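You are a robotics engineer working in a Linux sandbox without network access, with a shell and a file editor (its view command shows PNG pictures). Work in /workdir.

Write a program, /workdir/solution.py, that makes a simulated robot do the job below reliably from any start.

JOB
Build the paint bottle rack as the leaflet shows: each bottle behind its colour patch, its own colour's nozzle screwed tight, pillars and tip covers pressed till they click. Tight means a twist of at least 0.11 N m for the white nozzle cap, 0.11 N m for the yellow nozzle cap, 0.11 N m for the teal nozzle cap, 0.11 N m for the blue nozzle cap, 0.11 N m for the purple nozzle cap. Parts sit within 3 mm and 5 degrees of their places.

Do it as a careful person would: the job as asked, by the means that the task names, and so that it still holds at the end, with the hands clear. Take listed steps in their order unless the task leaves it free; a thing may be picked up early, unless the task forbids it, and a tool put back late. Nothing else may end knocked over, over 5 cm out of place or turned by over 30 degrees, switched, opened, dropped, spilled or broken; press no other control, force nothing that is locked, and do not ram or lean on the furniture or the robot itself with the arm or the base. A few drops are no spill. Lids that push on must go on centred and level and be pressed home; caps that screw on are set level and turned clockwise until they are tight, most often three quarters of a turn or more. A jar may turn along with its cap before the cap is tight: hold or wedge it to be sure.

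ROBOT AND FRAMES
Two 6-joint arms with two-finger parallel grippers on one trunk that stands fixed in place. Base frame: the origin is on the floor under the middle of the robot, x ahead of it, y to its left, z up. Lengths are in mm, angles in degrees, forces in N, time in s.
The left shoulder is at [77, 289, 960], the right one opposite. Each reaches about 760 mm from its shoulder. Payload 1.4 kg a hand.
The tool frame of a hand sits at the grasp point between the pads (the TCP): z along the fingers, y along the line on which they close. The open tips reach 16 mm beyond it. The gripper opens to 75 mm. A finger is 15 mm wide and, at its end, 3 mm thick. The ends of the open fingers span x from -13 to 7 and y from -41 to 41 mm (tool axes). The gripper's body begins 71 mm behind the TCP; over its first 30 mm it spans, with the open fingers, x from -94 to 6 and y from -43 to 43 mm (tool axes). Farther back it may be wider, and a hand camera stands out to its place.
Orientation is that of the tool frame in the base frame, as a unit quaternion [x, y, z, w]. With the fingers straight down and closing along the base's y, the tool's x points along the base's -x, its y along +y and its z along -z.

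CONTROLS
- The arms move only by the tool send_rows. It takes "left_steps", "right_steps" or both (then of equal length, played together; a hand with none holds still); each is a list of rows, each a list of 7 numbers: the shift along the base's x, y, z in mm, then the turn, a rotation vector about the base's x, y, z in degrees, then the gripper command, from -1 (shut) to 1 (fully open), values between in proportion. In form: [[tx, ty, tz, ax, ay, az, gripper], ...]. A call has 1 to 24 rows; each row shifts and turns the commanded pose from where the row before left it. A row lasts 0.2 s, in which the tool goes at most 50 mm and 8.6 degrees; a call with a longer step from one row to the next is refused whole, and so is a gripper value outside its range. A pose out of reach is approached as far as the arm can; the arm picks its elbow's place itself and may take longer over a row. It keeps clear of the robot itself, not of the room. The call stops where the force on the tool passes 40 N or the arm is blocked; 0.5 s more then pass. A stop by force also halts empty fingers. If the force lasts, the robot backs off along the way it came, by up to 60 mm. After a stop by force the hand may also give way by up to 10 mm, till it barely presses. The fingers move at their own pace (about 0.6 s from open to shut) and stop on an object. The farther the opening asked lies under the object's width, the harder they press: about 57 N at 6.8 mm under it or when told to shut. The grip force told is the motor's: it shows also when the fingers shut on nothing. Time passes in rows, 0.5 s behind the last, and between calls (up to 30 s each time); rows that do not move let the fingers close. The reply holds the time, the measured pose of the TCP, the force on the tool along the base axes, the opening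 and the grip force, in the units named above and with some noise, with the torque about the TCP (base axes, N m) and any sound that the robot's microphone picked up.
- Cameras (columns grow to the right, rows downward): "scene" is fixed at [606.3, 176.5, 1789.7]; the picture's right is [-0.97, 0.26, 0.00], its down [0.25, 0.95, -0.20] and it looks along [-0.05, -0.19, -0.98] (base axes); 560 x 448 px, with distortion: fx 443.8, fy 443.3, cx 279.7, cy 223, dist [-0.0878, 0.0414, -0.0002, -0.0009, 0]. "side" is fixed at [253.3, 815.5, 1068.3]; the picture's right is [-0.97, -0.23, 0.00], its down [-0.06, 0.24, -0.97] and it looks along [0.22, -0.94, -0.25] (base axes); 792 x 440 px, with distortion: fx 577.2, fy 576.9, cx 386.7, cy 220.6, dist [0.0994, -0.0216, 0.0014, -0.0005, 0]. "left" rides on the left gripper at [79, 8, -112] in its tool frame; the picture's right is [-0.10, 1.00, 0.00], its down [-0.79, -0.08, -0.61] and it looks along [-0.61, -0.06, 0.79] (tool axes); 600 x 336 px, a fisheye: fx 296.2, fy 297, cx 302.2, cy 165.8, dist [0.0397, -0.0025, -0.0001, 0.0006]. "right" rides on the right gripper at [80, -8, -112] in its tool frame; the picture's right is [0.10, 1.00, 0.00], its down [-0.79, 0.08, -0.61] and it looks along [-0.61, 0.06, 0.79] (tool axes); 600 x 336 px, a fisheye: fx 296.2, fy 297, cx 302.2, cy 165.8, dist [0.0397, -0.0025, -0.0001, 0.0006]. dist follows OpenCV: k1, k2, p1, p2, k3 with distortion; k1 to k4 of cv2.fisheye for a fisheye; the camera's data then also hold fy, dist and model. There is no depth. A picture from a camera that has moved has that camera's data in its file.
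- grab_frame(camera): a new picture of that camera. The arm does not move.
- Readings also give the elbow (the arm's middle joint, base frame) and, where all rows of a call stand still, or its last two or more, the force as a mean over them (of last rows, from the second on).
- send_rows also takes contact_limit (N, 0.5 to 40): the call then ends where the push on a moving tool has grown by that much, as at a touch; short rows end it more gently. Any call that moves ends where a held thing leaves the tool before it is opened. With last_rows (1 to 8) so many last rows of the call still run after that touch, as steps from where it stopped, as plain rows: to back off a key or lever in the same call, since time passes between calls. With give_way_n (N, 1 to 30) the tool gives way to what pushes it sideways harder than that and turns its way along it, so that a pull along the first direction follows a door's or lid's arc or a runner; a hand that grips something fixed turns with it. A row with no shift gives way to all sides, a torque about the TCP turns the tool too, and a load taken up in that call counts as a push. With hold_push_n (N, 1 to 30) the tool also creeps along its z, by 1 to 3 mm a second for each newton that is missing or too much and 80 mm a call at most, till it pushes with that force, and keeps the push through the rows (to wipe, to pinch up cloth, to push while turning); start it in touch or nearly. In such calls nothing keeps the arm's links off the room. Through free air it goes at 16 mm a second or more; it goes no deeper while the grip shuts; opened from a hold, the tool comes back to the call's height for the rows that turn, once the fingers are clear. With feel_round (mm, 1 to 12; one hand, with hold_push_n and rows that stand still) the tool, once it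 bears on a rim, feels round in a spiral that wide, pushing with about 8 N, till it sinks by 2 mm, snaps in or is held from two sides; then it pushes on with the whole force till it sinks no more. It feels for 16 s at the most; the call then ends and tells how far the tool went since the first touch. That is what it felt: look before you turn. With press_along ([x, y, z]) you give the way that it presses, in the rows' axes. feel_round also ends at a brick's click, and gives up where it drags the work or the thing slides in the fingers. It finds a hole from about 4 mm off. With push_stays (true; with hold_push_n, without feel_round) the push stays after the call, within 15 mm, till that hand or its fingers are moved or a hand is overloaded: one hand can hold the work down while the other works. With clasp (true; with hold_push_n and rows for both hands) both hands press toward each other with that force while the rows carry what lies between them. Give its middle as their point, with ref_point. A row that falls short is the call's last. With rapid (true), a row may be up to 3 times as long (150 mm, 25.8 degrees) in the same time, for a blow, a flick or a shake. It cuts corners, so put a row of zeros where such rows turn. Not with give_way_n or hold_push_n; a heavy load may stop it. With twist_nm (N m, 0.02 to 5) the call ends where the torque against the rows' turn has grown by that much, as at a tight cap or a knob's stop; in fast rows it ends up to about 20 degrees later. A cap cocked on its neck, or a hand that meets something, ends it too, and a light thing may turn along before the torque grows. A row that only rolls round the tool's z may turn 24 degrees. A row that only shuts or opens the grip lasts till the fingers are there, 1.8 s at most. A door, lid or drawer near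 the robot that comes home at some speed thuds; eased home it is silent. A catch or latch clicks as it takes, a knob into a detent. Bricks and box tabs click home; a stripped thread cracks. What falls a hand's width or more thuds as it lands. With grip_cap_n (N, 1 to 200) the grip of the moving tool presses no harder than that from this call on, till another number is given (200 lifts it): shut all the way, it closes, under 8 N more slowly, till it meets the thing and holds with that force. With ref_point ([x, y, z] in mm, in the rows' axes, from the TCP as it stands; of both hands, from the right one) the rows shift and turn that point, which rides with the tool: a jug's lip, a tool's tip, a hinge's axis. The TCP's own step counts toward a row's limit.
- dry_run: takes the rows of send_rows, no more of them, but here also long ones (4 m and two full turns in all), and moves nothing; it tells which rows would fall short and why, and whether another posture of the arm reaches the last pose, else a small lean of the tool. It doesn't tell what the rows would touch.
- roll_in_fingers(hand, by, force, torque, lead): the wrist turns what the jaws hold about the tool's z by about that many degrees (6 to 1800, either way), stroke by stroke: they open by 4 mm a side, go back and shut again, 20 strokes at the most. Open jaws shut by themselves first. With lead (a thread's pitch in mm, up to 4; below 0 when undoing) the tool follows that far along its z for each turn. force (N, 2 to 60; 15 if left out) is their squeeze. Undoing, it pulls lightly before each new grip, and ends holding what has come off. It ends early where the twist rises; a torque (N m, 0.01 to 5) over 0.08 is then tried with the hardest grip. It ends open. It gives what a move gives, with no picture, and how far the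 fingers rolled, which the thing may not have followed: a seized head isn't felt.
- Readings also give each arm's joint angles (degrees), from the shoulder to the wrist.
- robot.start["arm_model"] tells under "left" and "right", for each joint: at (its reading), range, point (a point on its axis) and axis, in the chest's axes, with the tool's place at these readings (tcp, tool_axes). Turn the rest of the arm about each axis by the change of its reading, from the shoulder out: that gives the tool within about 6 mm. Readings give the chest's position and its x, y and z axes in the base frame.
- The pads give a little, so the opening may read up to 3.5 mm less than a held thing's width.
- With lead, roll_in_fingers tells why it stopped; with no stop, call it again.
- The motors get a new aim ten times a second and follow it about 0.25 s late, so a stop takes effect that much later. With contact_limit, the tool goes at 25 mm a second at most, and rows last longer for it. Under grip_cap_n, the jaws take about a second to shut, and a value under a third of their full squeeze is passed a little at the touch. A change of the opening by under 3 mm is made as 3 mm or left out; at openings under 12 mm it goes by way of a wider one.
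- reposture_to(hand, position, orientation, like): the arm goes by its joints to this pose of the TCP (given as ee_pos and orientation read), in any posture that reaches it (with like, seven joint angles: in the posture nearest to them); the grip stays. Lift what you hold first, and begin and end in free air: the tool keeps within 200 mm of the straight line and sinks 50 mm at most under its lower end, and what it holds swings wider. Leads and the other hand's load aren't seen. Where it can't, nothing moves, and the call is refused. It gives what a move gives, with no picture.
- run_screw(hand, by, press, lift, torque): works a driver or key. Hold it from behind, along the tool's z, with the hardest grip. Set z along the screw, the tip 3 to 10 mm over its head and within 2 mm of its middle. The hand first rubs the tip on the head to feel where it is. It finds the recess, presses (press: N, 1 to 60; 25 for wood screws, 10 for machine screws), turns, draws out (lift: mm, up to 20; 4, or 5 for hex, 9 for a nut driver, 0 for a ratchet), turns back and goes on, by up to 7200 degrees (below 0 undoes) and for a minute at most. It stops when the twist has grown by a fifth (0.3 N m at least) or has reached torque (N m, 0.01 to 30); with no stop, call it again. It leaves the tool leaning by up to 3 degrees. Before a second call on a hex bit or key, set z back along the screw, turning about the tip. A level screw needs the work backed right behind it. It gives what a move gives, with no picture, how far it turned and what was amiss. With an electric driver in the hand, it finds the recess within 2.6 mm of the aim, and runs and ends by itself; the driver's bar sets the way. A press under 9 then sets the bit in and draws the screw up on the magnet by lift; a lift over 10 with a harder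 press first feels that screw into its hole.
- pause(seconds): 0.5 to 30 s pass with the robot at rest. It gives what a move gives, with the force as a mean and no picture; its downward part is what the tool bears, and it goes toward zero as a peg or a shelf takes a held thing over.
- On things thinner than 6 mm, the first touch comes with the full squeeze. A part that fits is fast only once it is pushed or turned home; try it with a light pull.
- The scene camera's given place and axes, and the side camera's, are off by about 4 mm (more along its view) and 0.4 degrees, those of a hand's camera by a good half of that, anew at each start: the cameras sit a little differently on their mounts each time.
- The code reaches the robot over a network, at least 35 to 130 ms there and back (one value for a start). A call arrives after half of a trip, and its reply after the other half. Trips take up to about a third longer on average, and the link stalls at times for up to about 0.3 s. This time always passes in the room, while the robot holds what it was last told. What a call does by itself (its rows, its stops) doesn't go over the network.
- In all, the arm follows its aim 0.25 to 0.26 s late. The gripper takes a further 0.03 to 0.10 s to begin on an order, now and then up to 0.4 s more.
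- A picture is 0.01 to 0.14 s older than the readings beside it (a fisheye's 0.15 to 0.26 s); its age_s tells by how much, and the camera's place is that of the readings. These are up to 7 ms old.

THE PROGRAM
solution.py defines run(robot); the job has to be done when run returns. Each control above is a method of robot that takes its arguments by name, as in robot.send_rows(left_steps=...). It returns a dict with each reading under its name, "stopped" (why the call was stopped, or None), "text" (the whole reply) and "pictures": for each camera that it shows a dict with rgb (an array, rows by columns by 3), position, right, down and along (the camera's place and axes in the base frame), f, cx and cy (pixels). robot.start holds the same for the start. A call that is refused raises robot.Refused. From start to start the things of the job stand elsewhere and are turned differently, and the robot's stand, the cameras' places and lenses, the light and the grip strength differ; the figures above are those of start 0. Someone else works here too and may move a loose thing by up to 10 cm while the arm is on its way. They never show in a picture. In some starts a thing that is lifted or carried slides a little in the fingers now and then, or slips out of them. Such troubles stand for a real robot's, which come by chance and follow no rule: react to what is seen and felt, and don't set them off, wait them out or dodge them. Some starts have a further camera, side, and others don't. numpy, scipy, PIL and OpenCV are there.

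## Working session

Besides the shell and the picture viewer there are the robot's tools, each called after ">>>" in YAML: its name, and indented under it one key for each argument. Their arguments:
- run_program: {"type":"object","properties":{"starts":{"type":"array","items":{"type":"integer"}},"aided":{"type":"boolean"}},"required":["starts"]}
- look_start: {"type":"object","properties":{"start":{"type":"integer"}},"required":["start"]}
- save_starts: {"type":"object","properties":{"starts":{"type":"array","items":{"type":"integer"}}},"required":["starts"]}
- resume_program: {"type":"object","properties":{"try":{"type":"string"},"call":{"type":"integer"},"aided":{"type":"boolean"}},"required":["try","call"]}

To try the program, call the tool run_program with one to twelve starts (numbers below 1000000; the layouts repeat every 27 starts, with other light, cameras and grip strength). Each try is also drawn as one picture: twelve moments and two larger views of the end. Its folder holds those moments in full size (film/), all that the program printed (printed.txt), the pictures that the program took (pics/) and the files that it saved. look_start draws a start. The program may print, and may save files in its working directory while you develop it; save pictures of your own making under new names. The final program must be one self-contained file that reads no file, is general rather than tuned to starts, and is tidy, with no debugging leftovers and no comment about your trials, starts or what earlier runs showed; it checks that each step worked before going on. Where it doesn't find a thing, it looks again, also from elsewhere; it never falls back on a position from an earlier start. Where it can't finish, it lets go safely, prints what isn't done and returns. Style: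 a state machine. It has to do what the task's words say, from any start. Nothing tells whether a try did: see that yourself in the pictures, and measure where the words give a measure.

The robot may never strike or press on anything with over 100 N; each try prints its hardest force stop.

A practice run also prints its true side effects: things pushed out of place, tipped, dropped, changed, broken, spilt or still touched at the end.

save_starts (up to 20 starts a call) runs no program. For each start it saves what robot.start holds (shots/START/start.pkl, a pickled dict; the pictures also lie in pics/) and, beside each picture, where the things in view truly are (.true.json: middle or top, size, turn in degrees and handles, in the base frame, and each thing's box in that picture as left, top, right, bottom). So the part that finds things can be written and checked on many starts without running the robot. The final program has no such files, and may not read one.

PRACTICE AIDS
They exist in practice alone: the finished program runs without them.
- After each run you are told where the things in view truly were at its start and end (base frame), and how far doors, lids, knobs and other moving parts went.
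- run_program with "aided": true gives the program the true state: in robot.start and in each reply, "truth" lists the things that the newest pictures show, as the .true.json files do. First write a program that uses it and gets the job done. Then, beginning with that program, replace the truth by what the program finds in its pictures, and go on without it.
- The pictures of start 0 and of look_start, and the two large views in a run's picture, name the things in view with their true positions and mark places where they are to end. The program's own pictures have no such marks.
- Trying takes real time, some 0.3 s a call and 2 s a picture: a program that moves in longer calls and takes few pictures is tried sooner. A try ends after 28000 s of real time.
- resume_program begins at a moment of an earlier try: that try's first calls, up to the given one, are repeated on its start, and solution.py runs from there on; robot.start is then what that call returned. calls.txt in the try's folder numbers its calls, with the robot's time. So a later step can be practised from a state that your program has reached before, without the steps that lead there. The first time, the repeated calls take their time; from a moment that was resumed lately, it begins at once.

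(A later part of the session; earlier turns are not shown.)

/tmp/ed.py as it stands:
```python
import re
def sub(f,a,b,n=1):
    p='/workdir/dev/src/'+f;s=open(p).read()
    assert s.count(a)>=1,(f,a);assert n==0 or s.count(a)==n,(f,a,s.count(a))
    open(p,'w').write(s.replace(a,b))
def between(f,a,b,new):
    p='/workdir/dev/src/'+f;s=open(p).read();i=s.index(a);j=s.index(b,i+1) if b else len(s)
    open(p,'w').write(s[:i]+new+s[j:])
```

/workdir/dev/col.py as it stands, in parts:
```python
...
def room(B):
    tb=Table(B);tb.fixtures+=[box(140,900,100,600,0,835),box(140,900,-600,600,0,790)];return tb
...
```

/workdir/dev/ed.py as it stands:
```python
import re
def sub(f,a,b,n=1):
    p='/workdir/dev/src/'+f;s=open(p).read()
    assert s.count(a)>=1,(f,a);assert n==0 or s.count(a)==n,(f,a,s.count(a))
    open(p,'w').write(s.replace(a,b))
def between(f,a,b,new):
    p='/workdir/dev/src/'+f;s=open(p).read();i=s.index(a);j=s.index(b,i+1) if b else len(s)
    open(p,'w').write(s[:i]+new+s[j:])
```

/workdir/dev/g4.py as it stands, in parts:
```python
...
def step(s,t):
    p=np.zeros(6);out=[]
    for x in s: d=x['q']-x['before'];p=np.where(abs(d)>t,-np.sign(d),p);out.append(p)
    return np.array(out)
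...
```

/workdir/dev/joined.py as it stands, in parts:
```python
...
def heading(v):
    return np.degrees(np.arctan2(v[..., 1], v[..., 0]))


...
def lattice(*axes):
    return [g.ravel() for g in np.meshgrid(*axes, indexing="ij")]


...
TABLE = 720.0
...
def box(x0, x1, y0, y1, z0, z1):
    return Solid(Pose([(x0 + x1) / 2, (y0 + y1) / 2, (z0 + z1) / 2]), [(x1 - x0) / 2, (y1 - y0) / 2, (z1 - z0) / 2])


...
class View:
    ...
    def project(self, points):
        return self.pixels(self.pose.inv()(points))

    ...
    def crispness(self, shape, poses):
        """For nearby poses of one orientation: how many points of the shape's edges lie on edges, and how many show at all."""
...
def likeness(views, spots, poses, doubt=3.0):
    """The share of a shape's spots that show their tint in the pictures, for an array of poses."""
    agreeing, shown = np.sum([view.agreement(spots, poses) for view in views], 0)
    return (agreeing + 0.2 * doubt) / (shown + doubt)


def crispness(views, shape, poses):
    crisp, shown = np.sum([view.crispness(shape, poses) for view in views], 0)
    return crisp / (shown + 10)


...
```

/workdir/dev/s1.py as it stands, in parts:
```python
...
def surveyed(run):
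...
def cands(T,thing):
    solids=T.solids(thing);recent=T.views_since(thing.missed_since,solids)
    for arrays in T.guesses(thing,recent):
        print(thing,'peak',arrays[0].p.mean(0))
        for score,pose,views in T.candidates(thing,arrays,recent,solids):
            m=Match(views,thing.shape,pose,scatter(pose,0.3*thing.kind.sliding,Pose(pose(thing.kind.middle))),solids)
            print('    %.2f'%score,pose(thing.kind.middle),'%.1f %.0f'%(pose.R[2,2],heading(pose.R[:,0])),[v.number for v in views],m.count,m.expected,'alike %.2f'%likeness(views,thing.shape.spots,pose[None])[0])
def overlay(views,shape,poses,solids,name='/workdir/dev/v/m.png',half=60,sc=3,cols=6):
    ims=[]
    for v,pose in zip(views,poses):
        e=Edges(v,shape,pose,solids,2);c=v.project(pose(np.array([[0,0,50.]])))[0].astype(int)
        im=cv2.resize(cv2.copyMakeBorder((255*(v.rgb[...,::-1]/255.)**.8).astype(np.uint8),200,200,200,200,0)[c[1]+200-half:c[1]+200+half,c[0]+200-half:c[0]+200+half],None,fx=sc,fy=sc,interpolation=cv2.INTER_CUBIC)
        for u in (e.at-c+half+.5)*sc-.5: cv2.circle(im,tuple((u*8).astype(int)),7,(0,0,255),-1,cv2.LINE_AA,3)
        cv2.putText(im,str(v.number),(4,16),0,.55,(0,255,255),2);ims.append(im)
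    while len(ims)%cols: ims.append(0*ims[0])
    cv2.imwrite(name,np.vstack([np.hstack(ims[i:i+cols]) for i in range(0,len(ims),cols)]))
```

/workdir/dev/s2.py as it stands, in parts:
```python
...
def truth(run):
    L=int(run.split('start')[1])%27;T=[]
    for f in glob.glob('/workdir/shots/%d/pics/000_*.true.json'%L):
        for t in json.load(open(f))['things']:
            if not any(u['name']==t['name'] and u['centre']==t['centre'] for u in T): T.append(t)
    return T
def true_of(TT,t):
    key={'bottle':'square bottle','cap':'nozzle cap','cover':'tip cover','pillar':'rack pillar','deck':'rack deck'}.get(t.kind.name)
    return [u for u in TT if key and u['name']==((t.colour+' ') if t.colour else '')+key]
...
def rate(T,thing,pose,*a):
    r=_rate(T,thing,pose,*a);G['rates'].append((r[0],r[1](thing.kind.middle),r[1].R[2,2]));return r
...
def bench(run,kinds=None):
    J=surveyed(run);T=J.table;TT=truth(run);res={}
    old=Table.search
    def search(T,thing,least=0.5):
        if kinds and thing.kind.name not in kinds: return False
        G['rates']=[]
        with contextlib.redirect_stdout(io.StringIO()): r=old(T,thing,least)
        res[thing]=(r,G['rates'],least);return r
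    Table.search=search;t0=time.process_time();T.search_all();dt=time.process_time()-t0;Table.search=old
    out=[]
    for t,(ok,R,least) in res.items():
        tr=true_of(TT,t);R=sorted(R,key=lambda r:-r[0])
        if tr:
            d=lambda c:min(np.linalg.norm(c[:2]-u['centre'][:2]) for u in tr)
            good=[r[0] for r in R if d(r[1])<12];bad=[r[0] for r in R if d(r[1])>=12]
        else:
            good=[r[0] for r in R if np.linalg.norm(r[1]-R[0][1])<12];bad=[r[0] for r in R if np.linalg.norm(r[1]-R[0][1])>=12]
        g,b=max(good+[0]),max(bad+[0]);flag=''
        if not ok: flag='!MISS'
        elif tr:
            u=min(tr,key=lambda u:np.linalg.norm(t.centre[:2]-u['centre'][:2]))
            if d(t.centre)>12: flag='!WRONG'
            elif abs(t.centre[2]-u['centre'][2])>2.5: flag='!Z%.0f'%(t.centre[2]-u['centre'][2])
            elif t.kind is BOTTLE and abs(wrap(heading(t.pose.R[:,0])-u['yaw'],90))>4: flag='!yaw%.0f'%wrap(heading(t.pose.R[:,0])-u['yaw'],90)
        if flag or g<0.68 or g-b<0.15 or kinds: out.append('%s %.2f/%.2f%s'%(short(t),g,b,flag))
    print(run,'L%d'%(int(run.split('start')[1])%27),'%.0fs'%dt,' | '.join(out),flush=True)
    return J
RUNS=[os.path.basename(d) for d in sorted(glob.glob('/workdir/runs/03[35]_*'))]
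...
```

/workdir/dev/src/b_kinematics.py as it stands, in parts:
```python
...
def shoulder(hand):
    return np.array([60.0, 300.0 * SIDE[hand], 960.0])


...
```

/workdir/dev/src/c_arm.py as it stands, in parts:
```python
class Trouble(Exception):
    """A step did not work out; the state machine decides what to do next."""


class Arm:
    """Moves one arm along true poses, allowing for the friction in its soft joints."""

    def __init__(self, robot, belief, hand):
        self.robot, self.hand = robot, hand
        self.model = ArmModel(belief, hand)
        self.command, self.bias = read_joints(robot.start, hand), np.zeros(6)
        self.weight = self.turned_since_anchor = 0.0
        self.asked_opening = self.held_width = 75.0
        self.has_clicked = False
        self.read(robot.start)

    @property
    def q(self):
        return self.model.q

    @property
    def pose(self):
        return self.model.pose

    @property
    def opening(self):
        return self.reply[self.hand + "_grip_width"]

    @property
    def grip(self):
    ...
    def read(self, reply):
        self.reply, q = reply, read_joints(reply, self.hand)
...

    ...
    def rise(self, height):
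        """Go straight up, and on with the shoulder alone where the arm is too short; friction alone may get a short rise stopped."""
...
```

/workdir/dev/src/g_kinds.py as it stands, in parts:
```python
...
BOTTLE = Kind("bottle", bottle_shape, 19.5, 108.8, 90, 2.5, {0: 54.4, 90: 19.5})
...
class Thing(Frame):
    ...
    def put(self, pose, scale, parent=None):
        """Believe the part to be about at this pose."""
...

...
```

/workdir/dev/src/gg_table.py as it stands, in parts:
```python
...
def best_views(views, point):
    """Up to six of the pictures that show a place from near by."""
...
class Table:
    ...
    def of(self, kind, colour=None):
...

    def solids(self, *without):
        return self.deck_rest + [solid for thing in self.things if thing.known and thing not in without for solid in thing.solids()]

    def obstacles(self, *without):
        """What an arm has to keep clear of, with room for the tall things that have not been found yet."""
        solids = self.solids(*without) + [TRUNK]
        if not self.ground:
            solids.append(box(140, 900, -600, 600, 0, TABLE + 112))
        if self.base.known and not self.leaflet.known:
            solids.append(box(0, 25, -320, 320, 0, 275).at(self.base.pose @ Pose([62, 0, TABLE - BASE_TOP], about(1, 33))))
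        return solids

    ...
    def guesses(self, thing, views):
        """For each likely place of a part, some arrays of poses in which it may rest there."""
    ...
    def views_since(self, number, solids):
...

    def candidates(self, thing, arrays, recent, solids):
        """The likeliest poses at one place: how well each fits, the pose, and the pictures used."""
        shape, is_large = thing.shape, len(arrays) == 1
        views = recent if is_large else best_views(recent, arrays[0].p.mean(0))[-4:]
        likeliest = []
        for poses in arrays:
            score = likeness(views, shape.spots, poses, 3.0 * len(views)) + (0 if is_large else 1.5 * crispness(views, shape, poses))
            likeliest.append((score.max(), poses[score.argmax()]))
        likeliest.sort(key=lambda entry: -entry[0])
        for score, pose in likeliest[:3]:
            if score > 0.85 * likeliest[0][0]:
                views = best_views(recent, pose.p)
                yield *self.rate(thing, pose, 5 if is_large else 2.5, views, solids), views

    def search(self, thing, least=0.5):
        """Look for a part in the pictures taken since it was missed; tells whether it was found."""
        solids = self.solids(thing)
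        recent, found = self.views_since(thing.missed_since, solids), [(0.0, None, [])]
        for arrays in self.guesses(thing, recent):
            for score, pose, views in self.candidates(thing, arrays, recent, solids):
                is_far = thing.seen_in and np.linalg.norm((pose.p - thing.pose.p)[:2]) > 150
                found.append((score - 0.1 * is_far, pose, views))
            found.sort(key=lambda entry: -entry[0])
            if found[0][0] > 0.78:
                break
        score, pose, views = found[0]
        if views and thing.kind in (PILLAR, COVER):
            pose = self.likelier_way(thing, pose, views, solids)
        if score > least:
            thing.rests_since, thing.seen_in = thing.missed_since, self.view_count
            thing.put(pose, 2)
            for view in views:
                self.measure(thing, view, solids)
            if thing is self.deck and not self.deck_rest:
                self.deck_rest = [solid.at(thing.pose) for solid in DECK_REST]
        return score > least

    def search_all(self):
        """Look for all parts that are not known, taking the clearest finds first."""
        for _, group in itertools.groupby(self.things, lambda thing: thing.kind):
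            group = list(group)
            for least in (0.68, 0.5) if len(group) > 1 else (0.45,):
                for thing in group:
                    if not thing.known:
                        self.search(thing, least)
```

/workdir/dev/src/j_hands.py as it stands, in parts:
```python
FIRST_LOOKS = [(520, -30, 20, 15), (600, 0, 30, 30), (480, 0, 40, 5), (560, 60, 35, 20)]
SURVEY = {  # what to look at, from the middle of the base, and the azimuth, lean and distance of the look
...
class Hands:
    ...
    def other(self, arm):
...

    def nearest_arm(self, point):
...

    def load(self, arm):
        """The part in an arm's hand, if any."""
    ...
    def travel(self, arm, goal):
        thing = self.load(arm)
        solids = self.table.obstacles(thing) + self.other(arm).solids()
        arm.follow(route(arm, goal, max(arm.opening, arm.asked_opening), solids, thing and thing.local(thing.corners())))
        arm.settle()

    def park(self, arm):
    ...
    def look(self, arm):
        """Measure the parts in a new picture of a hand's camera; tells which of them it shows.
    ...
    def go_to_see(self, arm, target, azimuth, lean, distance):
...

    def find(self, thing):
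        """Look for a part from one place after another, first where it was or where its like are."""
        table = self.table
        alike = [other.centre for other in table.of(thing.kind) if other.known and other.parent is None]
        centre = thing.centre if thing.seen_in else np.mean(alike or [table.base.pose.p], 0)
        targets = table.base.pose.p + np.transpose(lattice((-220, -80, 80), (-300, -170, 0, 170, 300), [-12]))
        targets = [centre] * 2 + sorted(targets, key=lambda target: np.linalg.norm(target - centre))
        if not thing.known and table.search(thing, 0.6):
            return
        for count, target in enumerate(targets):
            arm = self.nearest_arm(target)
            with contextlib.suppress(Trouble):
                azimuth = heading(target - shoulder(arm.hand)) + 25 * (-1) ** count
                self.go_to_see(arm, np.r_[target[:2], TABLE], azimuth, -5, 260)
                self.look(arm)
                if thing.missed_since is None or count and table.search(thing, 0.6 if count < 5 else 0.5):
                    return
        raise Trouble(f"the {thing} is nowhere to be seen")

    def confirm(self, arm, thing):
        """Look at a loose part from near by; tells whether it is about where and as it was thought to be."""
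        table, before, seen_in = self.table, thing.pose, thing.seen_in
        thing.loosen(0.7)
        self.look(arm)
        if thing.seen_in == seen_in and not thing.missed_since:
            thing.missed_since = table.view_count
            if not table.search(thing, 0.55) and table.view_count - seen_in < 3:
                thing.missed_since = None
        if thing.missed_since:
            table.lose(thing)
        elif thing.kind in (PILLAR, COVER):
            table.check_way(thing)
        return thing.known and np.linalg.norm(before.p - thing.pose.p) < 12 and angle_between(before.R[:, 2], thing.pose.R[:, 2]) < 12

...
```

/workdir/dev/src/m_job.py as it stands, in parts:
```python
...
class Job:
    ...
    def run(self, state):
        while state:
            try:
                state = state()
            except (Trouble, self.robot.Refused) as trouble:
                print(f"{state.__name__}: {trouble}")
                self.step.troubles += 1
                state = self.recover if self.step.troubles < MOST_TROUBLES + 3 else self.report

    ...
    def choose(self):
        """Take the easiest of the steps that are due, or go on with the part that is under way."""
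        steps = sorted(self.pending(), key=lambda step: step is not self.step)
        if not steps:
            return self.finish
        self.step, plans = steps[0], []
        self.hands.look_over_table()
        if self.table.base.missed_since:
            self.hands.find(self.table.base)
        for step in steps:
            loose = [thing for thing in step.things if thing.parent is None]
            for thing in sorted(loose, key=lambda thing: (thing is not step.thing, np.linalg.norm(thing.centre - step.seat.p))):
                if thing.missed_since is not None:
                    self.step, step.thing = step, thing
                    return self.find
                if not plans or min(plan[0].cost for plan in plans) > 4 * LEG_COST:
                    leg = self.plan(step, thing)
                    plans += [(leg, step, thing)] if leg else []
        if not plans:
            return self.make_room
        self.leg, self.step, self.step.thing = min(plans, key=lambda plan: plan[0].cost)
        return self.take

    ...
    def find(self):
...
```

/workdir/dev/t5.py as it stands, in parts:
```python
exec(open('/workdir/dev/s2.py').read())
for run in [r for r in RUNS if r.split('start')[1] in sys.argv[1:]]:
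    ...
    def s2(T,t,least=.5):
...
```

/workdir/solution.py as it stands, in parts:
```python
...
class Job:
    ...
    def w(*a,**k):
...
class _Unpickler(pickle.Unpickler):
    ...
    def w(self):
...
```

```bash
cd /workdir; python - <<'E'
exec(open('/workdir/dev/ed.py').read())
sub('gg_table.py','thing.put(pose, 2)\n','thing.put(pose, 2 / np.sqrt(len(views)))\n')
sub('gg_table.py','''        if not self.ground:
            solids.append(box(140, 900, -600, 600, 0, TABLE + 112))
''','''        if self.lacks_bottle:
            solids.append(box(140, 900, -600, 600, 0, TABLE + BOTTLE.length + 3))
''')
sub('gg_table.py','''    def solids(self, *without):
        return self.deck_rest''','''    @property
    def lacks_bottle(self):
        return not all(bottle.known for bottle in self.of(BOTTLE))

    def solids(self, *without):
        return self.deck_rest''')
sub('gg_table.py','for least in (0.68, 0.5) if len(group) > 1 else (0.45,):','for least in (0.68, 0.55) if len(group) > 1 else (0.55,):')
sub('j_hands.py','''        thing = self.load(arm)
        solids = self.table.obstacles(thing) + self.other(arm).solids()
''','''        thing = self.load(arm)
        if self.table.lacks_bottle and arm.pose.p[2] < SAFE_HEIGHT:
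            arm.rise(SAFE_HEIGHT + 10 - arm.pose.p[2])
        solids = self.table.obstacles(thing) + self.other(arm).solids()
''')
sub('j_hands.py','FIRST_LOOKS =','SAFE_HEIGHT = TABLE + 140\nFIRST_LOOKS =')
between('j_hands.py','    def find(self, thing):','    def confirm','''    def find(self, thing):
        """Look for a part from one place after another, first where it was or where its like are."""
        table = self.table
        alike = [other.centre for other in table.of(thing.kind) if other.known and other.parent is None]
        centre = thing.centre if thing.seen_in else np.mean(alike or [table.base.pose.p], 0)
        targets = table.base.pose.p + np.transpose(lattice((-220, -80, 80), (-300, -170, 0, 170, 300), [-12]))
        targets = [centre] * 2 + sorted(targets, key=lambda target: np.linalg.norm(target - centre))
        if not thing.known and table.search(thing, 0.6):
            return
        for count, target in enumerate(targets):
            arm = self.nearest_arm(target)
            with contextlib.suppress(Trouble):
                azimuth = heading(target - shoulder(arm.hand)) + (25, -25, 0)[table.view_count % 3]
                self.go_to_see(arm, np.r_[target[:2], TABLE], azimuth, -5, 330 if thing.kind is BOTTLE else 275)
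                self.look(arm)
                if thing.missed_since is None or count and table.search(thing, 0.6 if count < 5 else 0.53):
                    return
        raise Missing(f"the {thing} is nowhere to be seen")

''')
sub('c_arm.py','''    """A step did not work out; the state machine decides what to do next."""
''','''    """A step did not work out; the state machine decides what to do next."""


class Missing(Trouble):
    """A part was looked for all over the table."""
''')
sub('m_job.py','self.step.troubles += 1\n','self.step.troubles += 4 if isinstance(trouble, Missing) else 1\n')
sub('m_job.py','MOST_TROUBLES + 3','MOST_TROUBLES + 6')
sub('m_job.py','''            if not thing.known:
                self.hands.find(thing)
        return self.choose
''','''            if not thing.known:
                with contextlib.suppress(Missing):
                    self.hands.find(thing)
        return self.choose
''')
sub('m_job.py','''        if self.table.base.missed_since:
            self.hands.find(self.table.base)
''','''        for thing in [self.table.base] + self.table.of(BOTTLE):
            if thing.parent is None and thing.missed_since is not None:
                self.hands.find(thing)
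''')
E
python dev/build.py; export OMP_NUM_THREADS=1; (python dev/s2.py 83 84 91 92 96 97 98 99 55 58 > /tmp/o1 2>&1 &) ;  python dev/s2.py 63 86 88 89 94 60 66 68 77 80; sleep 20; cat /tmp/o1
```

```text
unused local J in motion
unused local poses in drive
unused local opening in finger_points
unused local thick in finger_points
unused local x in finger_points
unused local elbow in link_balls
unused local opening in hand_hulls
unused local side in hand_hulls
unused local spots in likeness
unused local poses in likeness
unused local shape in crispness
unused local poses in crispness
unused local reach in edges_at
unused local pose in solids
unused local kind in of
unused local colour in of
unused local without in solids
unused local hull in free_spots
unused local offsets in guesses
unused local x in guesses
unused local y in guesses
unused local number in views_since
unused local inward in stations
unused local solids in __init__
unused local tips in __init__
unused local arms in stops_at
unused local spot in stops_at
unused local roomy in stops_at
unused local bottles in __init__
unused local caps in __init__
unused local covers in __init__
unused local kind in genexpr
unused: ['nudged', 'toward']
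foreign attrs: ['Refused', 'grab_frame', 'pause', 'reposture_to', 'send_rows', 'start']
2360 lines, longest 145
033_start60 L6 29s 
DIVERGED 3
033_start63 L9 30s bbot 0.27/0.23!MISS | tbot 0.83/0.83 | ybot 0.00/0.52!MISS | wbot 0.72/0.75!WRONG | pil 0.92/0.89 | wcap 0.72/0.59 | wcov 0.00/0.57!WRONG
033_start66 L12 51s wbot 0.76/0.36!yaw8 | pcap 0.65/0.37 | wcov 0.61/0.53
DIVERGED 3
033_start68 L14 25s dec 0.00/0.88 | pbot 0.00/0.48!MISS | wbot 0.74/0.47!yaw5 | pil 0.88/0.73 | ycov 0.00/0.95!WRONG | wcov 0.89/0.89!WRONG
033_start77 L23 40s bcap 0.64/0.50
DIVERGED 4
033_start80 L26 47s dec 0.00/0.89!WRONG | pbot 0.77/0.79!WRONG | bbot 0.54/0.69!WRONG | tbot 0.73/0.70!yaw-8 | wbot 0.49/0.76!WRONG | pil 0.00/1.00!WRONG | pil 0.00/0.89!WRONG | pil 0.75/0.95!WRONG | pil 0.00/0.94!WRONG | tcap 0.00/0.87!WRONG | ycap 0.00/0.85!WRONG | wcap 0.00/0.38!MISS | tcov 0.00/0.97!WRONG | ycov 0.00/0.97!WRONG | wcov 0.00/0.53!MISS
035_start86 L5 36s 
035_start88 L7 41s 
DIVERGED 3
035_start89 L8 44s pbot 0.50/0.37!MISS | pil 0.45/0.74 | pil 0.00/0.40!MISS | wcap 0.00/0.50!MISS | pcov 0.71/0.71 | wcov 0.45/0.50!MISS
035_start94 L13 42s pbot 0.70/0.69 | bbot 0.00/0.85!WRONG | ybot 0.00/0.75!WRONG | wbot 0.62/0.53
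033_start55 L1 28s 
DIVERGED 3
033_start58 L4 27s bbot 0.65/0.49
035_start83 L2 35s 
035_start84 L3 31s 
035_start91 L10 24s 
DIVERGED 4
035_start92 L11 22s pil 0.40/0.80!WRONG | tcap 0.41/0.87!WRONG | ycap 0.00/0.83!WRONG | wcap 0.00/0.82!WRONG | tcov 0.00/0.95!WRONG | ycov 0.00/0.85!WRONG | wcov 0.00/0.74!WRONG
DIVERGED 3
035_start96 L15 21s pcap 0.48/0.36!MISS
035_start97 L16 36s 
035_start98 L17 48s wcap 0.43/0.40!MISS | wcov 0.00/0.53!MISS
DIVERGED 3
035_start99 L18 37s pbot 0.56/0.55 | pil 0.53/0.72 | pil 0.00/0.43!MISS | pcap 0.71/0.65 | ycap 0.67/0.09
```

```bash
cd /workdir; python - <<'E'
exec(open('/workdir/dev/ed.py').read())
sub('gg_table.py','TABLE + BOTTLE.length + 3))','TABLE + 112))')
sub('j_hands.py','SAFE_HEIGHT = TABLE + 140\n','SAFE_HEIGHT = TABLE + 150\n')
sub('j_hands.py','arm.pose.p[2] < SAFE_HEIGHT:\n            arm.rise(SAFE_HEIGHT + 10 - arm.pose.p[2])','arm.pose.p[2] < SAFE_HEIGHT - 20:\n            arm.rise(SAFE_HEIGHT - arm.pose.p[2])')
s=open('dev/s2.py').read()
s=s.replace("J=surveyed(run);T=J.table;TT=truth(run);res={}","""J=surveyed(run);T=J.table;TT=truth(run);res={}
    T.search(T.leaflet,.55) if 0 else 0""").replace("    out=[]\n","""    out=[];off=np.median([t.centre-min(true_of(TT,t),key=lambda u:np.linalg.norm(t.centre-u['centre']))['centre'] for t in T.things if t.known and true_of(TT,t)],0)*[1,1,0]
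    for u in TT: u['centre']=u['centre']+off
""")
open('dev/s2.py','w').write(s)
E
export OMP_NUM_THREADS=1; (python dev/s2.py 83 84 91 92 96 97 98 99 55 58 > /tmp/o1 2>&1 &) ;  python dev/s2.py 63 86 88 89 94 60 66 68 77 80; sleep 10; cat /tmp/o1
```

```text
033_start60 L6 28s 
033_start63 L9 38s bbot 0.65/0.09
033_start66 L12 47s wbot 0.76/0.36!yaw8 | pcap 0.65/0.37 | wcov 0.61/0.53
033_start68 L14 30s wbot 0.77/0.15!yaw5
033_start77 L23 40s bcap 0.64/0.50
033_start80 L26 50s 
035_start86 L5 34s 
035_start88 L7 41s 
035_start89 L8 54s 
035_start94 L13 44s wbot 0.62/0.53
033_start55 L1 29s 
033_start58 L4 41s 
035_start83 L2 32s 
035_start84 L3 31s 
035_start91 L10 25s 
035_start92 L11 36s wbot 0.69/0.65 | pil 0.34/0.78
035_start96 L15 43s pcap 0.63/0.42
035_start97 L16 35s 
035_start98 L17 49s wcap 0.43/0.36!MISS | wcov 0.00/0.53!MISS
035_start99 L18 42s 
```

```bash
cd /workdir; cat > dev/t7.py <<'E'
# shows one thing at its true place in all survey views: picture and tint
exec(open('/workdir/dev/s2.py').read())
run,colour,kind=sys.argv[1:4]
J=bench(run);T=J.table;TT=truth(run);t=T.of(globals()[kind.upper()],colour)[0]
off=np.median([x.centre-min(true_of(TT,x),key=lambda u:np.linalg.norm(x.centre-u['centre']))['centre'] for x in T.things if x.known and true_of(TT,x)],0)*[1,1,0]
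u=true_of(TT,t)[0];c=u['centre']+off;print(u,c);t.missed_since=0;t.known=False
cands(T,t)
ims=[];h=int(sys.argv[4]) if sys.argv[4:] else 30
for v in T.views:
    at=v.project(c[None])[0].astype(int)
    if 0<=at[0]<v.rgb.shape[1] and 0<=at[1]<v.rgb.shape[0] and v.room[at[1],at[0]]>0:
        cut=lambda a:cv2.resize(cv2.copyMakeBorder(np.ascontiguousarray(a),200,200,200,200,0)[at[1]+200-h:at[1]+200+h,at[0]+200-h:at[0]+200+h],(180,180),interpolation=cv2.INTER_CUBIC)
        im=np.vstack([cut(v.rgb[...,::-1].astype(np.uint8)),cut(np.dstack([v.tints[int(t.shape.spots[0,6])]]*2+[255*(1-v.open).astype(np.uint8)//2]))]);cv2.putText(im,str(v.number),(4,16),0,.55,(0,0,255),2);ims.append(im)
while len(ims)%8: ims.append(0*ims[0])
cv2.imwrite('/workdir/dev/v/m.png',np.vstack([np.hstack(ims[i:i+8]) for i in range(0,len(ims),8)]))
E
export OMP_NUM_THREADS=1; (python dev/t5.py 92 94 > /tmp/o1 2>&1 &); python dev/t7.py 035_start98 white cap; cat /tmp/o1
```

```text
035_start98 L17 45s wcap 0.43/0.36!MISS | wcov 0.00/0.53!MISS
{'name': 'white nozzle cap', 'centre': [477.0, -328.0, 735.0], 'size': [31.0, 31.0, 43.0], 'yaw': -156.0, 'tilt': 90, 'foot_top_z': [720.0, 751.0], 'box': [449, 308, 480, 335]} [ 478.3 -324.4  735. ]
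white cap peak [ 480. -316.  720.]
    0.39 [ 483.8 -314.4  735.3] -0.0 123 [12, 16, 9, 8, 2, 7] 224 559 alike 0.63
    0.41 [ 473.2 -317.5  735.3] 0.0 -106 [12, 16, 8, 9, 2, 7] 281 644 alike 0.62
    0.36 [ 480.  -316.   735.3] -0.0 106 [12, 16, 9, 8, 2, 7] 217 590 alike 0.62
white cap peak [352. 236. 720.]
    0.30 [355.6 234.8 735.3] -0.0 152 [13, 4, 2, 16, 15, 14] 155 438 alike 0.48
    0.22 [358.3 233.6 735.3] -0.0 134 [1, 16, 2, 4, 15, 14] 113 393 alike 0.47
    0.12 [337.9 232.9 735.3] -0.0 163 [5, 1, 4, 16, 14, 2] 47 283 alike 0.48
white cap peak [288. -76. 720.]
    0.34 [287.8 -78.  741.3] 1.0 0 [5, 11, 3, 15, 12, 10] 110 343 alike 0.74
    0.00 [304.9 -76.7 735.3] -0.0 -179 [11, 5, 15, 3, 10, 12] 113 348 alike 0.69
    0.00 [292.3 -65.  735.3] 0.0 86 [5, 11, 15, 3, 10, 12] 80 304 alike 0.64
white cap peak [384. 312. 720.]
    0.00 [376.6 317.7 730.9] -0.5 169 [17, 1, 2, 4, 14, 15] 66 348 alike 0.49
    0.00 [376.6 321.1 730.9] -0.5 156 [17, 1, 2, 4, 14, 15] 72 314 alike 0.48
    0.00 [371.3 317.3 735.3] 0.0 -45 [17, 1, 2, 4, 14, 15] 78 297 alike 0.52
white cap peak [296. -12. 720.]
    0.36 [289.8 -24.6 741.3] 1.0 -0 [13, 3, 11, 2, 15, 10] 110 315 alike 0.74
    0.26 [299.2 -26.1 730.9] -0.5 180 [17, 13, 11, 10, 5, 3] 152 427 alike 0.63
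    0.00 [289.5 -26.6 735.3] 0.0 106 [13, 5, 11, 10, 15, 3] 98 367 alike 0.76
white cap peak [300. 108. 720.]
    0.24 [286.6 109.8 741.2] 1.0 0 [17, 8, 13, 3, 11, 2] 102 420 alike 0.68
    0.14 [293.4 121.2 735.3] -0.0 -180 [1, 5, 2, 3, 13, 11] 62 419 alike 0.64
    0.11 [293.8 122.1 735.3] 0.0 15 [1, 5, 2, 3, 13, 11] 59 460 alike 0.61
white cap peak [ 604. -228.  720.]
    0.00 [ 621.1 -231.4  730.9] -0.5 -98 [5, 1, 7, 8, 3, 6] 149 463 alike 0.52
    0.00 [ 620.  -230.5  730.9] -0.5 -88 [15, 7, 5, 8, 3, 6] 143 447 alike 0.47
    0.00 [ 611.7 -244.9  735.3] 0.0 -151 [17, 1, 8, 3, 5, 6] 151 400 alike 0.52
white cap peak [ 300. -148.  720.]
    0.12 [ 293.5 -136.5  735.3] 0.0 -0 [15, 11, 10, 5, 12, 3] 88 463 alike 0.42
    0.00 [ 286.5 -132.2  730.9] -0.5 47 [13, 5, 3, 15, 10, 12] 99 432 alike 0.61
    0.00 [ 284.5 -134.1  730.9] -0.5 60 [13, 5, 15, 10, 12, 3] 77 443 alike 0.54
035_start92 L11 23s lea 0.93/0.00 | dec 0.72/0.00 | pbot 0.73/0.21 | bbot 0.85/0.13 | tbot 0.73/0.43 | ybot 0.82/0.12 | wbot 0.69/0.65
    [([7.0, -1.0], 0), ([6.0, -2.0], -2), ([8.0, -2.0], -2), ([8.0, -2.0], -1), ([7.0, -1.0], 0), ([8.0, -2.0], 0)]
       ('white bottle', 0.68, np.True_, [(0.69, [534.0, 92.0, 774.0], 1), (0.67, [534.0, 92.0, 774.0], 1), (0.65, [448.0, 211.0, 774.0], 1), (0.64, [534.0, 92.0, 774.0], 1)])
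035_start94 L13 20s lea 0.90/0.00 | dec 0.88/0.00 | pbot 0.70/0.34 | bbot 0.85/0.00 | tbot 0.87/0.14 | ybot 0.75/0.27 | wbot 0.62/0.53
    [([-11.0, -2.0], -1), ([-12.0, -0.0], 1), ([-10.0, -3.0], -1), ([-12.0, -2.0], 0), ([-11.0, -1.0], 2), ([-10.0, -2.0], 0)]
```

View /workdir/dev/v/m.png

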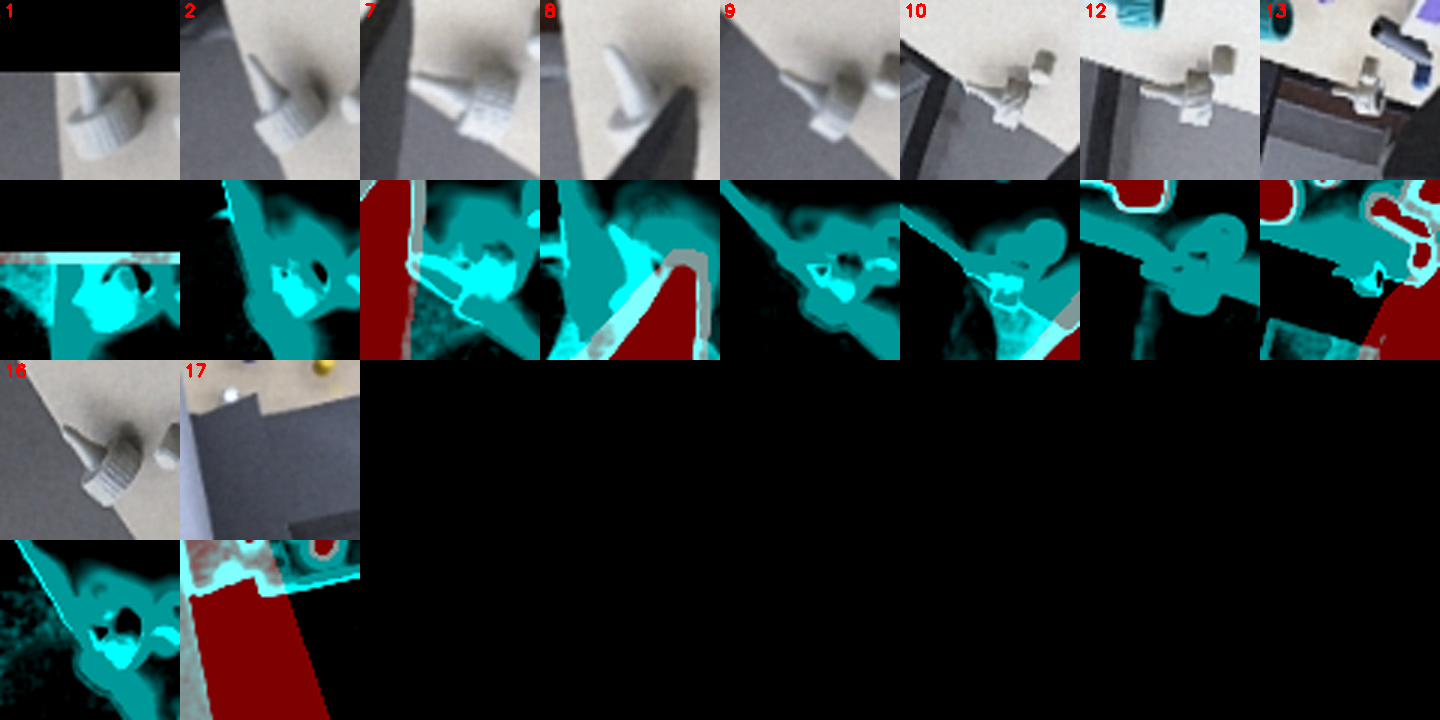

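```bash
cd /workdir; cat > dev/t8.py <<'E'
exec(open('/workdir/dev/s2.py').read())
run,colour,kind=sys.argv[1:4]
J=bench(run);T=J.table;TT=truth(run);t=T.of(globals()[kind.upper()],colour)[0];t.missed_since=0;t.known=False
solids=T.solids(t);recent=T.views_since(0,solids);arrays=next(T.guesses(t,recent));shape=t.shape
views=best_views(recent,arrays[0].p.mean(0));L=[]
for poses in arrays:
    a,b=likeness(views[-4:],shape.spots,poses,12),crispness(views[-4:],shape,poses);i=(a+1.5*b).argmax();j=b.argmax()
    r,p=T.rate(t,poses[i],2.5,views,solids)
    L.append((a[i]+1.5*b[i],'like %.2f crisp %.2f (best crisp %.2f) tilt %.1f yaw %4.0f'%(a[i],b[i],b[j],poses.R[i][2,2],heading(poses.R[i][:,2])),poses[i](t.kind.middle),'-> %.2f'%r,p(t.kind.middle),round(heading(p.R[:,2]))))
for l in sorted(L,key=lambda l:-l[0])[:16]: print('%.3f'%l[0],*l[1:])
cv2.imwrite('/workdir/dev/v/m.png',T.views[-1].rgb[...,::-1])
E
export OMP_NUM_THREADS=1; python dev/t8.py 035_start98 white cap; tail -8 runs/035_start98/log.txt | cut -c1-200
```

```text
035_start98 L17 45s wcap 0.43/0.36!MISS | wcov 0.00/0.53!MISS
1.487 like 0.69 crisp 0.53 (best crisp 0.54) tilt 0.0 yaw  -60 [ 484.9 -313.6  735.3] -> 0.39 [ 483.8 -314.4  735.3] -55
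1.466 like 0.63 crisp 0.56 (best crisp 0.56) tilt 0.0 yaw -105 [ 472.7 -316.   735.3] -> 0.41 [ 473.2 -317.5  735.3] -108
1.439 like 0.66 crisp 0.52 (best crisp 0.52) tilt 0.0 yaw  -75 [ 480.  -316.   735.3] -> 0.36 [ 480.  -316.   735.3] -73
1.438 like 0.65 crisp 0.52 (best crisp 0.53) tilt 0.0 yaw -150 [ 482.4 -325.8  735.3] -> 0.73 [ 480.  -323.7  735.3] -153
1.435 like 0.68 crisp 0.50 (best crisp 0.50) tilt 0.0 yaw  -45 [ 484.9 -311.1  735.3] -> 0.39 [ 484.1 -313.3  735.3] -45
1.434 like 0.57 crisp 0.57 (best crisp 0.57) tilt -0.5 yaw  -75 [ 477.6 -311.1  730.9] -> 0.25 [ 477.8 -311.6  730.9] -76
1.413 like 0.51 crisp 0.60 (best crisp 0.60) tilt -0.5 yaw  -45 [ 484.9 -308.7  730.9] -> 0.20 [ 484.1 -309.6  730.9] -49
1.401 like 0.56 crisp 0.56 (best crisp 0.56) tilt -0.5 yaw  -90 [ 472.7 -311.1  730.9] -> 0.26 [ 473.2 -312.3  730.9] -89
1.399 like 0.68 crisp 0.48 (best crisp 0.48) tilt 0.0 yaw -165 [ 480.  -325.8  735.3] -> 0.75 [ 479.6 -323.5  735.3] -154
1.388 like 0.52 crisp 0.58 (best crisp 0.59) tilt -0.5 yaw  -60 [ 482.4 -311.1  730.9] -> 0.20 [ 482.3 -312.   730.9] -58
1.381 like 0.58 crisp 0.53 (best crisp 0.54) tilt -0.5 yaw  -30 [ 487.3 -306.2  730.9] -> 0.24 [ 487.  -305.8  730.9] -28
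1.372 like 0.62 crisp 0.50 (best crisp 0.50) tilt 0.0 yaw  -90 [ 475.1 -316.   735.3] -> 0.36 [ 474.1 -318.2  735.3] -95
1.349 like 0.57 crisp 0.52 (best crisp 0.52) tilt 0.0 yaw -120 [ 472.7 -316.   735.3] -> 0.45 [ 472.4 -315.9  735.3] -120
1.342 like 0.66 crisp 0.46 (best crisp 0.46) tilt 0.0 yaw  -30 [ 489.8 -313.6  735.3] -> 0.42 [ 490.  -316.   735.3] -28
1.336 like 0.62 crisp 0.48 (best crisp 0.48) tilt 0.0 yaw -135 [ 475.1 -313.6  735.3] -> 0.43 [ 473.9 -315.6  735.3] -132
1.309 like 0.61 crisp 0.47 (best crisp 0.47) tilt 1.0 yaw    0 [ 480.  -311.1  741.2] -> 0.40 [ 480.  -309.9  741.2] -113
  File "solution.py", line 1844, in survey
    table.search_all()
    ~~~~~~~~~~~~~~~~^^
  File "solution.py", line 2477, in _stop
    def _stop(T): raise RuntimeError('survey only')
                  ^^^^^^^^^^^^^^^^^^^^^^^^^^^^^^^^^
RuntimeError: survey only
  118 END cpu 3[ WARN:0@50.352] global loadsave.cpp:1063 imwrite_ Unsupported depth image for selected encoder is fallbacked to CV_8U.
```

View /workdir/dev/v/m.png

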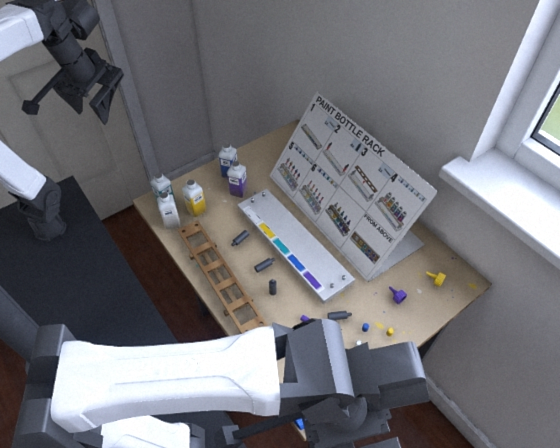

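```bash
cd /workdir; python - <<'E'
exec(open('/workdir/dev/ed.py').read())
sub('gg_table.py','''        for score, pose in likeliest[:3]:
            if score > 0.85 * likeliest[0][0]:
                views = best_views(recent, pose.p)
                yield *self.rate(thing, pose, 5 if is_large else 2.5, views, solids), views
''','''        found = []
        for score, pose in likeliest[:10]:
            if score < 0.85 * likeliest[0][0] or len(found) >= 3 and not 0.25 < max(entry[0] for entry in found) < 0.68:
                break
            views = best_views(recent, pose.p)
            found.append((*self.rate(thing, pose, 5 if is_large else 2.5, views, solids), views))
        return found
''')
sub('gg_table.py','lambda thing: thing.kind):','lambda thing: (thing.kind, thing.colour == "white")):')
sub('gg_table.py','taking the clearest finds first."""','taking the clearest finds first and white parts last."""')
E
export OMP_NUM_THREADS=1; (python dev/s2.py 83 84 91 92 96 97 98 99 55 58 > /tmp/o1 2>&1 &) ;  python dev/s2.py 63 86 88 89 94 60 66 68 77 80; sleep 10; cat /tmp/o1
```

```text
033_start60 L6 32s tbot 0.59/0.28
033_start63 L9 41s bbot 0.65/0.09
033_start66 L12 55s tbot 0.60/0.26 | pcap 0.65/0.57
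033_start68 L14 35s tbot 0.65/0.23 | wbot 0.77/0.29!yaw5
033_start77 L23 43s tbot 0.49/0.15!MISS | bcap 0.63/0.50
033_start80 L26 48s pbot 0.66/0.30
035_start86 L5 37s tbot 0.58/0.16
035_start88 L7 40s pbot 0.52/0.22!MISS | tbot 0.66/0.24
035_start89 L8 55s tbot 0.56/0.25 | wbot 0.80/0.00!yaw5
035_start94 L13 47s wbot 0.62/0.54 | bcap 0.67/0.33
033_start55 L1 33s tbot 0.51/0.33!MISS
033_start58 L4 46s tbot 0.65/0.22
035_start83 L2 38s 
035_start84 L3 32s tbot 0.65/0.23!yaw-5
035_start91 L10 33s tbot 0.55/0.21!MISS
035_start92 L11 34s pil 0.34/0.78
035_start96 L15 43s tbot 0.67/0.28 | pcap 0.63/0.39
035_start97 L16 35s tbot 0.50/0.29!MISS
035_start98 L17 41s tbot 0.49/0.26!MISS
035_start99 L18 41s 
```

```bash
cd /workdir; python - <<'E'
exec(open('/workdir/dev/ed.py').read())
sub('gg_table.py','lambda thing: (thing.kind, thing.colour == "white")):','lambda thing: thing.kind):')
sub('gg_table.py','taking the clearest finds first and white parts last."""','taking the clearest finds first."""')
E
cat > dev/t9.py <<'E'
# rating of every bottle model at every true bottle pose, with and without the others known
exec(open('/workdir/dev/s2.py').read())
for run in [r for r in RUNS if r.split('start')[1] in sys.argv[1:]]:
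    J=bench(run,['leaflet','deck','bottle']);T=J.table;B=T.of(BOTTLE);w=B[-1];out=[]
    solids=T.solids(*B);recent=T.views_since(0,solids)
    for b in B:
        views=best_views(recent,b.pose.p);r,p=T.rate(w,b.pose,2,views,solids);a=likeness(views,w.shape.spots[:36],p[None])[0]
        r2,p=T.rate(b,b.pose,2,views,solids);a2=likeness(views,b.shape.spots[:36],p[None])[0]
        out.append('%s w %.2f a %.2f own %.2f a %.2f'%(b.colour[0],r,a,r2,a2))
    print('    ',' | '.join(out))
E
export OMP_NUM_THREADS=1; (python dev/t9.py 83 84 91 92 96 97 98 > /tmp/o1 2>&1 &) ;  python dev/t9.py 63 86 88 89 94 66 77; sleep 3; cat /tmp/o1
```

```text
033_start63 L9 22s lea 0.88/0.00 | dec 0.84/0.00 | pbot 0.71/0.18 | bbot 0.65/0.09 | tbot 0.80/0.05 | ybot 0.76/0.19 | wbot 0.78/0.06
     p w 0.61 a 0.18 own 0.72 a 0.68 | b w 0.49 a 0.34 own 0.46 a 0.22 | t w 0.58 a 0.13 own 0.81 a 0.82 | y w 0.54 a 0.17 own 0.66 a 0.61 | w w 0.79 a 0.86 own 0.79 a 0.86
033_start66 L12 19s lea 0.96/0.00 | dec 0.77/0.00 | pbot 0.71/0.19 | bbot 0.74/0.19 | tbot 0.83/0.17 | ybot 0.78/0.07 | wbot 0.76/0.36!yaw8
     p w 0.67 a 0.36 own 0.71 a 0.51 | b w 0.60 a 0.13 own 0.75 a 0.51 | t w 0.57 a 0.48 own 0.60 a 0.45 | y w 0.61 a 0.02 own 0.79 a 0.78 | w w 0.75 a 0.67 own 0.75 a 0.67
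033_start77 L23 19s lea 0.88/0.00 | dec 0.89/0.00 | pbot 0.78/0.19 | bbot 0.75/0.34 | tbot 0.71/0.18 | ybot 0.81/0.03 | wbot 0.81/0.06
     p w 0.60 a 0.15 own 0.78 a 0.75 | b w 0.55 a 0.08 own 0.75 a 0.65 | t w 0.54 a 0.50 own 0.52 a 0.27 | y w 0.64 a 0.01 own 0.82 a 0.84 | w w 0.83 a 0.86 own 0.83 a 0.86
035_start86 L5 21s lea 0.92/0.00 | dec 0.80/0.00 | pbot 0.72/0.05 | bbot 0.74/0.22 | tbot 0.80/0.07 | ybot 0.86/0.14 | wbot 0.78/0.54
     p w 0.63 a 0.25 own 0.72 a 0.53 | b w 0.59 a 0.12 own 0.70 a 0.51 | t w 0.64 a 0.53 own 0.58 a 0.27 | y w 0.69 a 0.01 own 0.87 a 0.93 | w w 0.77 a 0.77 own 0.77 a 0.77
035_start88 L7 27s lea 0.88/0.00 | dec 0.81/0.00 | pbot 0.77/0.15 | bbot 0.79/0.08 | tbot 0.79/0.30 | ybot 0.72/0.17 | wbot 0.76/0.44
     p w 0.53 a 0.54 own 0.48 a 0.16 | b w 0.64 a 0.18 own 0.79 a 0.64 | t w 0.62 a 0.37 own 0.68 a 0.48 | y w 0.63 a 0.13 own 0.67 a 0.46 | w w 0.77 a 0.76 own 0.77 a 0.76
035_start89 L8 26s lea 0.88/0.00 | dec 0.83/0.00 | pbot 0.72/0.08 | bbot 0.69/0.20 | tbot 0.78/0.39 | ybot 0.72/0.21 | wbot 0.80/0.00
     p w 0.58 a 0.30 own 0.61 a 0.57 | b w 0.55 a 0.27 own 0.71 a 0.62 | t w 0.64 a 0.64 own 0.57 a 0.29 | y w 0.58 a 0.01 own 0.73 a 0.69 | w w 0.81 a 0.91 own 0.81 a 0.91
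035_start94 L13 21s lea 0.90/0.00 | dec 0.88/0.00 | pbot 0.70/0.34 | bbot 0.85/0.00 | tbot 0.87/0.14 | ybot 0.75/0.27 | wbot 0.62/0.54
     p w 0.61 a 0.11 own 0.71 a 0.48 | b w 0.64 a 0.02 own 0.84 a 0.65 | t w 0.69 a 0.09 own 0.88 a 0.78 | y w 0.60 a 0.11 own 0.73 a 0.77 | w w 0.64 a 0.29 own 0.64 a 0.29
035_start83 L2 19s lea 0.89/0.00 | dec 0.82/0.00 | pbot 0.68/0.14 | bbot 0.77/0.11 | tbot 0.75/0.33 | ybot 0.86/0.07 | wbot 0.86/0.46
     p w 0.61 a 0.32 own 0.70 a 0.51 | b w 0.63 a 0.32 own 0.73 a 0.48 | t w 0.69 a 0.30 own 0.75 a 0.65 | y w 0.67 a 0.01 own 0.88 a 0.88 | w w 0.86 a 0.90 own 0.86 a 0.90
035_start84 L3 20s lea 0.90/0.00 | dec 0.90/0.00 | pbot 0.85/0.06 | bbot 0.89/0.07 | tbot 0.76/0.34 | ybot 0.83/0.04 | wbot 0.83/0.09
     p w 0.58 a 0.44 own 0.54 a 0.24 | b w 0.64 a 0.01 own 0.88 a 0.82 | t w 0.61 a 0.40 own 0.63 a 0.49 | y w 0.64 a 0.01 own 0.83 a 0.91 | w w 0.83 a 0.85 own 0.83 a 0.85
035_start91 L10 17s lea 0.78/0.00 | dec 0.83/0.00 | pbot 0.72/0.35 | bbot 0.86/0.14 | tbot 0.83/0.05 | ybot 0.83/0.12 | wbot 0.79/0.11
     p w 0.60 a 0.15 own 0.73 a 0.60 | b w 0.63 a 0.05 own 0.84 a 0.70 | t w 0.63 a 0.60 own 0.56 a 0.20 | y w 0.60 a 0.05 own 0.79 a 0.86 | w w 0.79 a 0.95 own 0.79 a 0.95
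035_start92 L11 22s lea 0.93/0.00 | dec 0.72/0.00 | pbot 0.73/0.21 | bbot 0.85/0.13 | tbot 0.73/0.43 | ybot 0.82/0.12 | wbot 0.69/0.65
     p w 0.64 a 0.29 own 0.76 a 0.62 | b w 0.63 a 0.05 own 0.84 a 0.84 | t w 0.58 a 0.55 own 0.50 a 0.21 | y w 0.64 a 0.01 own 0.83 a 0.84 | w w 0.66 a 0.37 own 0.66 a 0.37
035_start96 L15 22s lea 0.90/0.00 | dec 0.83/0.00 | pbot 0.87/0.45 | bbot 0.78/0.30 | tbot 0.85/0.43 | ybot 0.77/0.35 | wbot 0.84/0.10
     p w 0.61 a 0.03 own 0.87 a 0.92 | b w 0.60 a 0.05 own 0.78 a 0.69 | t w 0.68 a 0.54 own 0.68 a 0.35 | y w 0.60 a 0.01 own 0.80 a 0.82 | w w 0.82 a 0.85 own 0.82 a 0.85
035_start97 L16 27s lea 0.95/0.00 | dec 0.89/0.00 | pbot 0.71/0.19 | bbot 0.73/0.17 | tbot 0.71/0.26 | ybot 0.76/0.26 | wbot 0.79/0.16
     p w 0.65 a 0.29 own 0.70 a 0.49 | b w 0.65 a 0.12 own 0.74 a 0.51 | t w 0.60 a 0.70 own 0.49 a 0.12 | y w 0.55 a 0.01 own 0.78 a 0.91 | w w 0.80 a 0.83 own 0.80 a 0.83
035_start98 L17 15s lea 0.96/0.00 | dec 0.86/0.00 | pbot 0.82/0.09 | bbot 0.86/0.19 | tbot 0.86/0.08 | ybot 0.77/0.18 | wbot 0.87/0.00
     p w 0.69 a 0.11 own 0.82 a 0.72 | b w 0.66 a 0.05 own 0.84 a 0.67 | t w 0.61 a 0.72 own 0.50 a 0.15 | y w 0.60 a 0.01 own 0.78 a 0.88 | w w 0.88 a 0.93 own 0.88 a 0.93
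```

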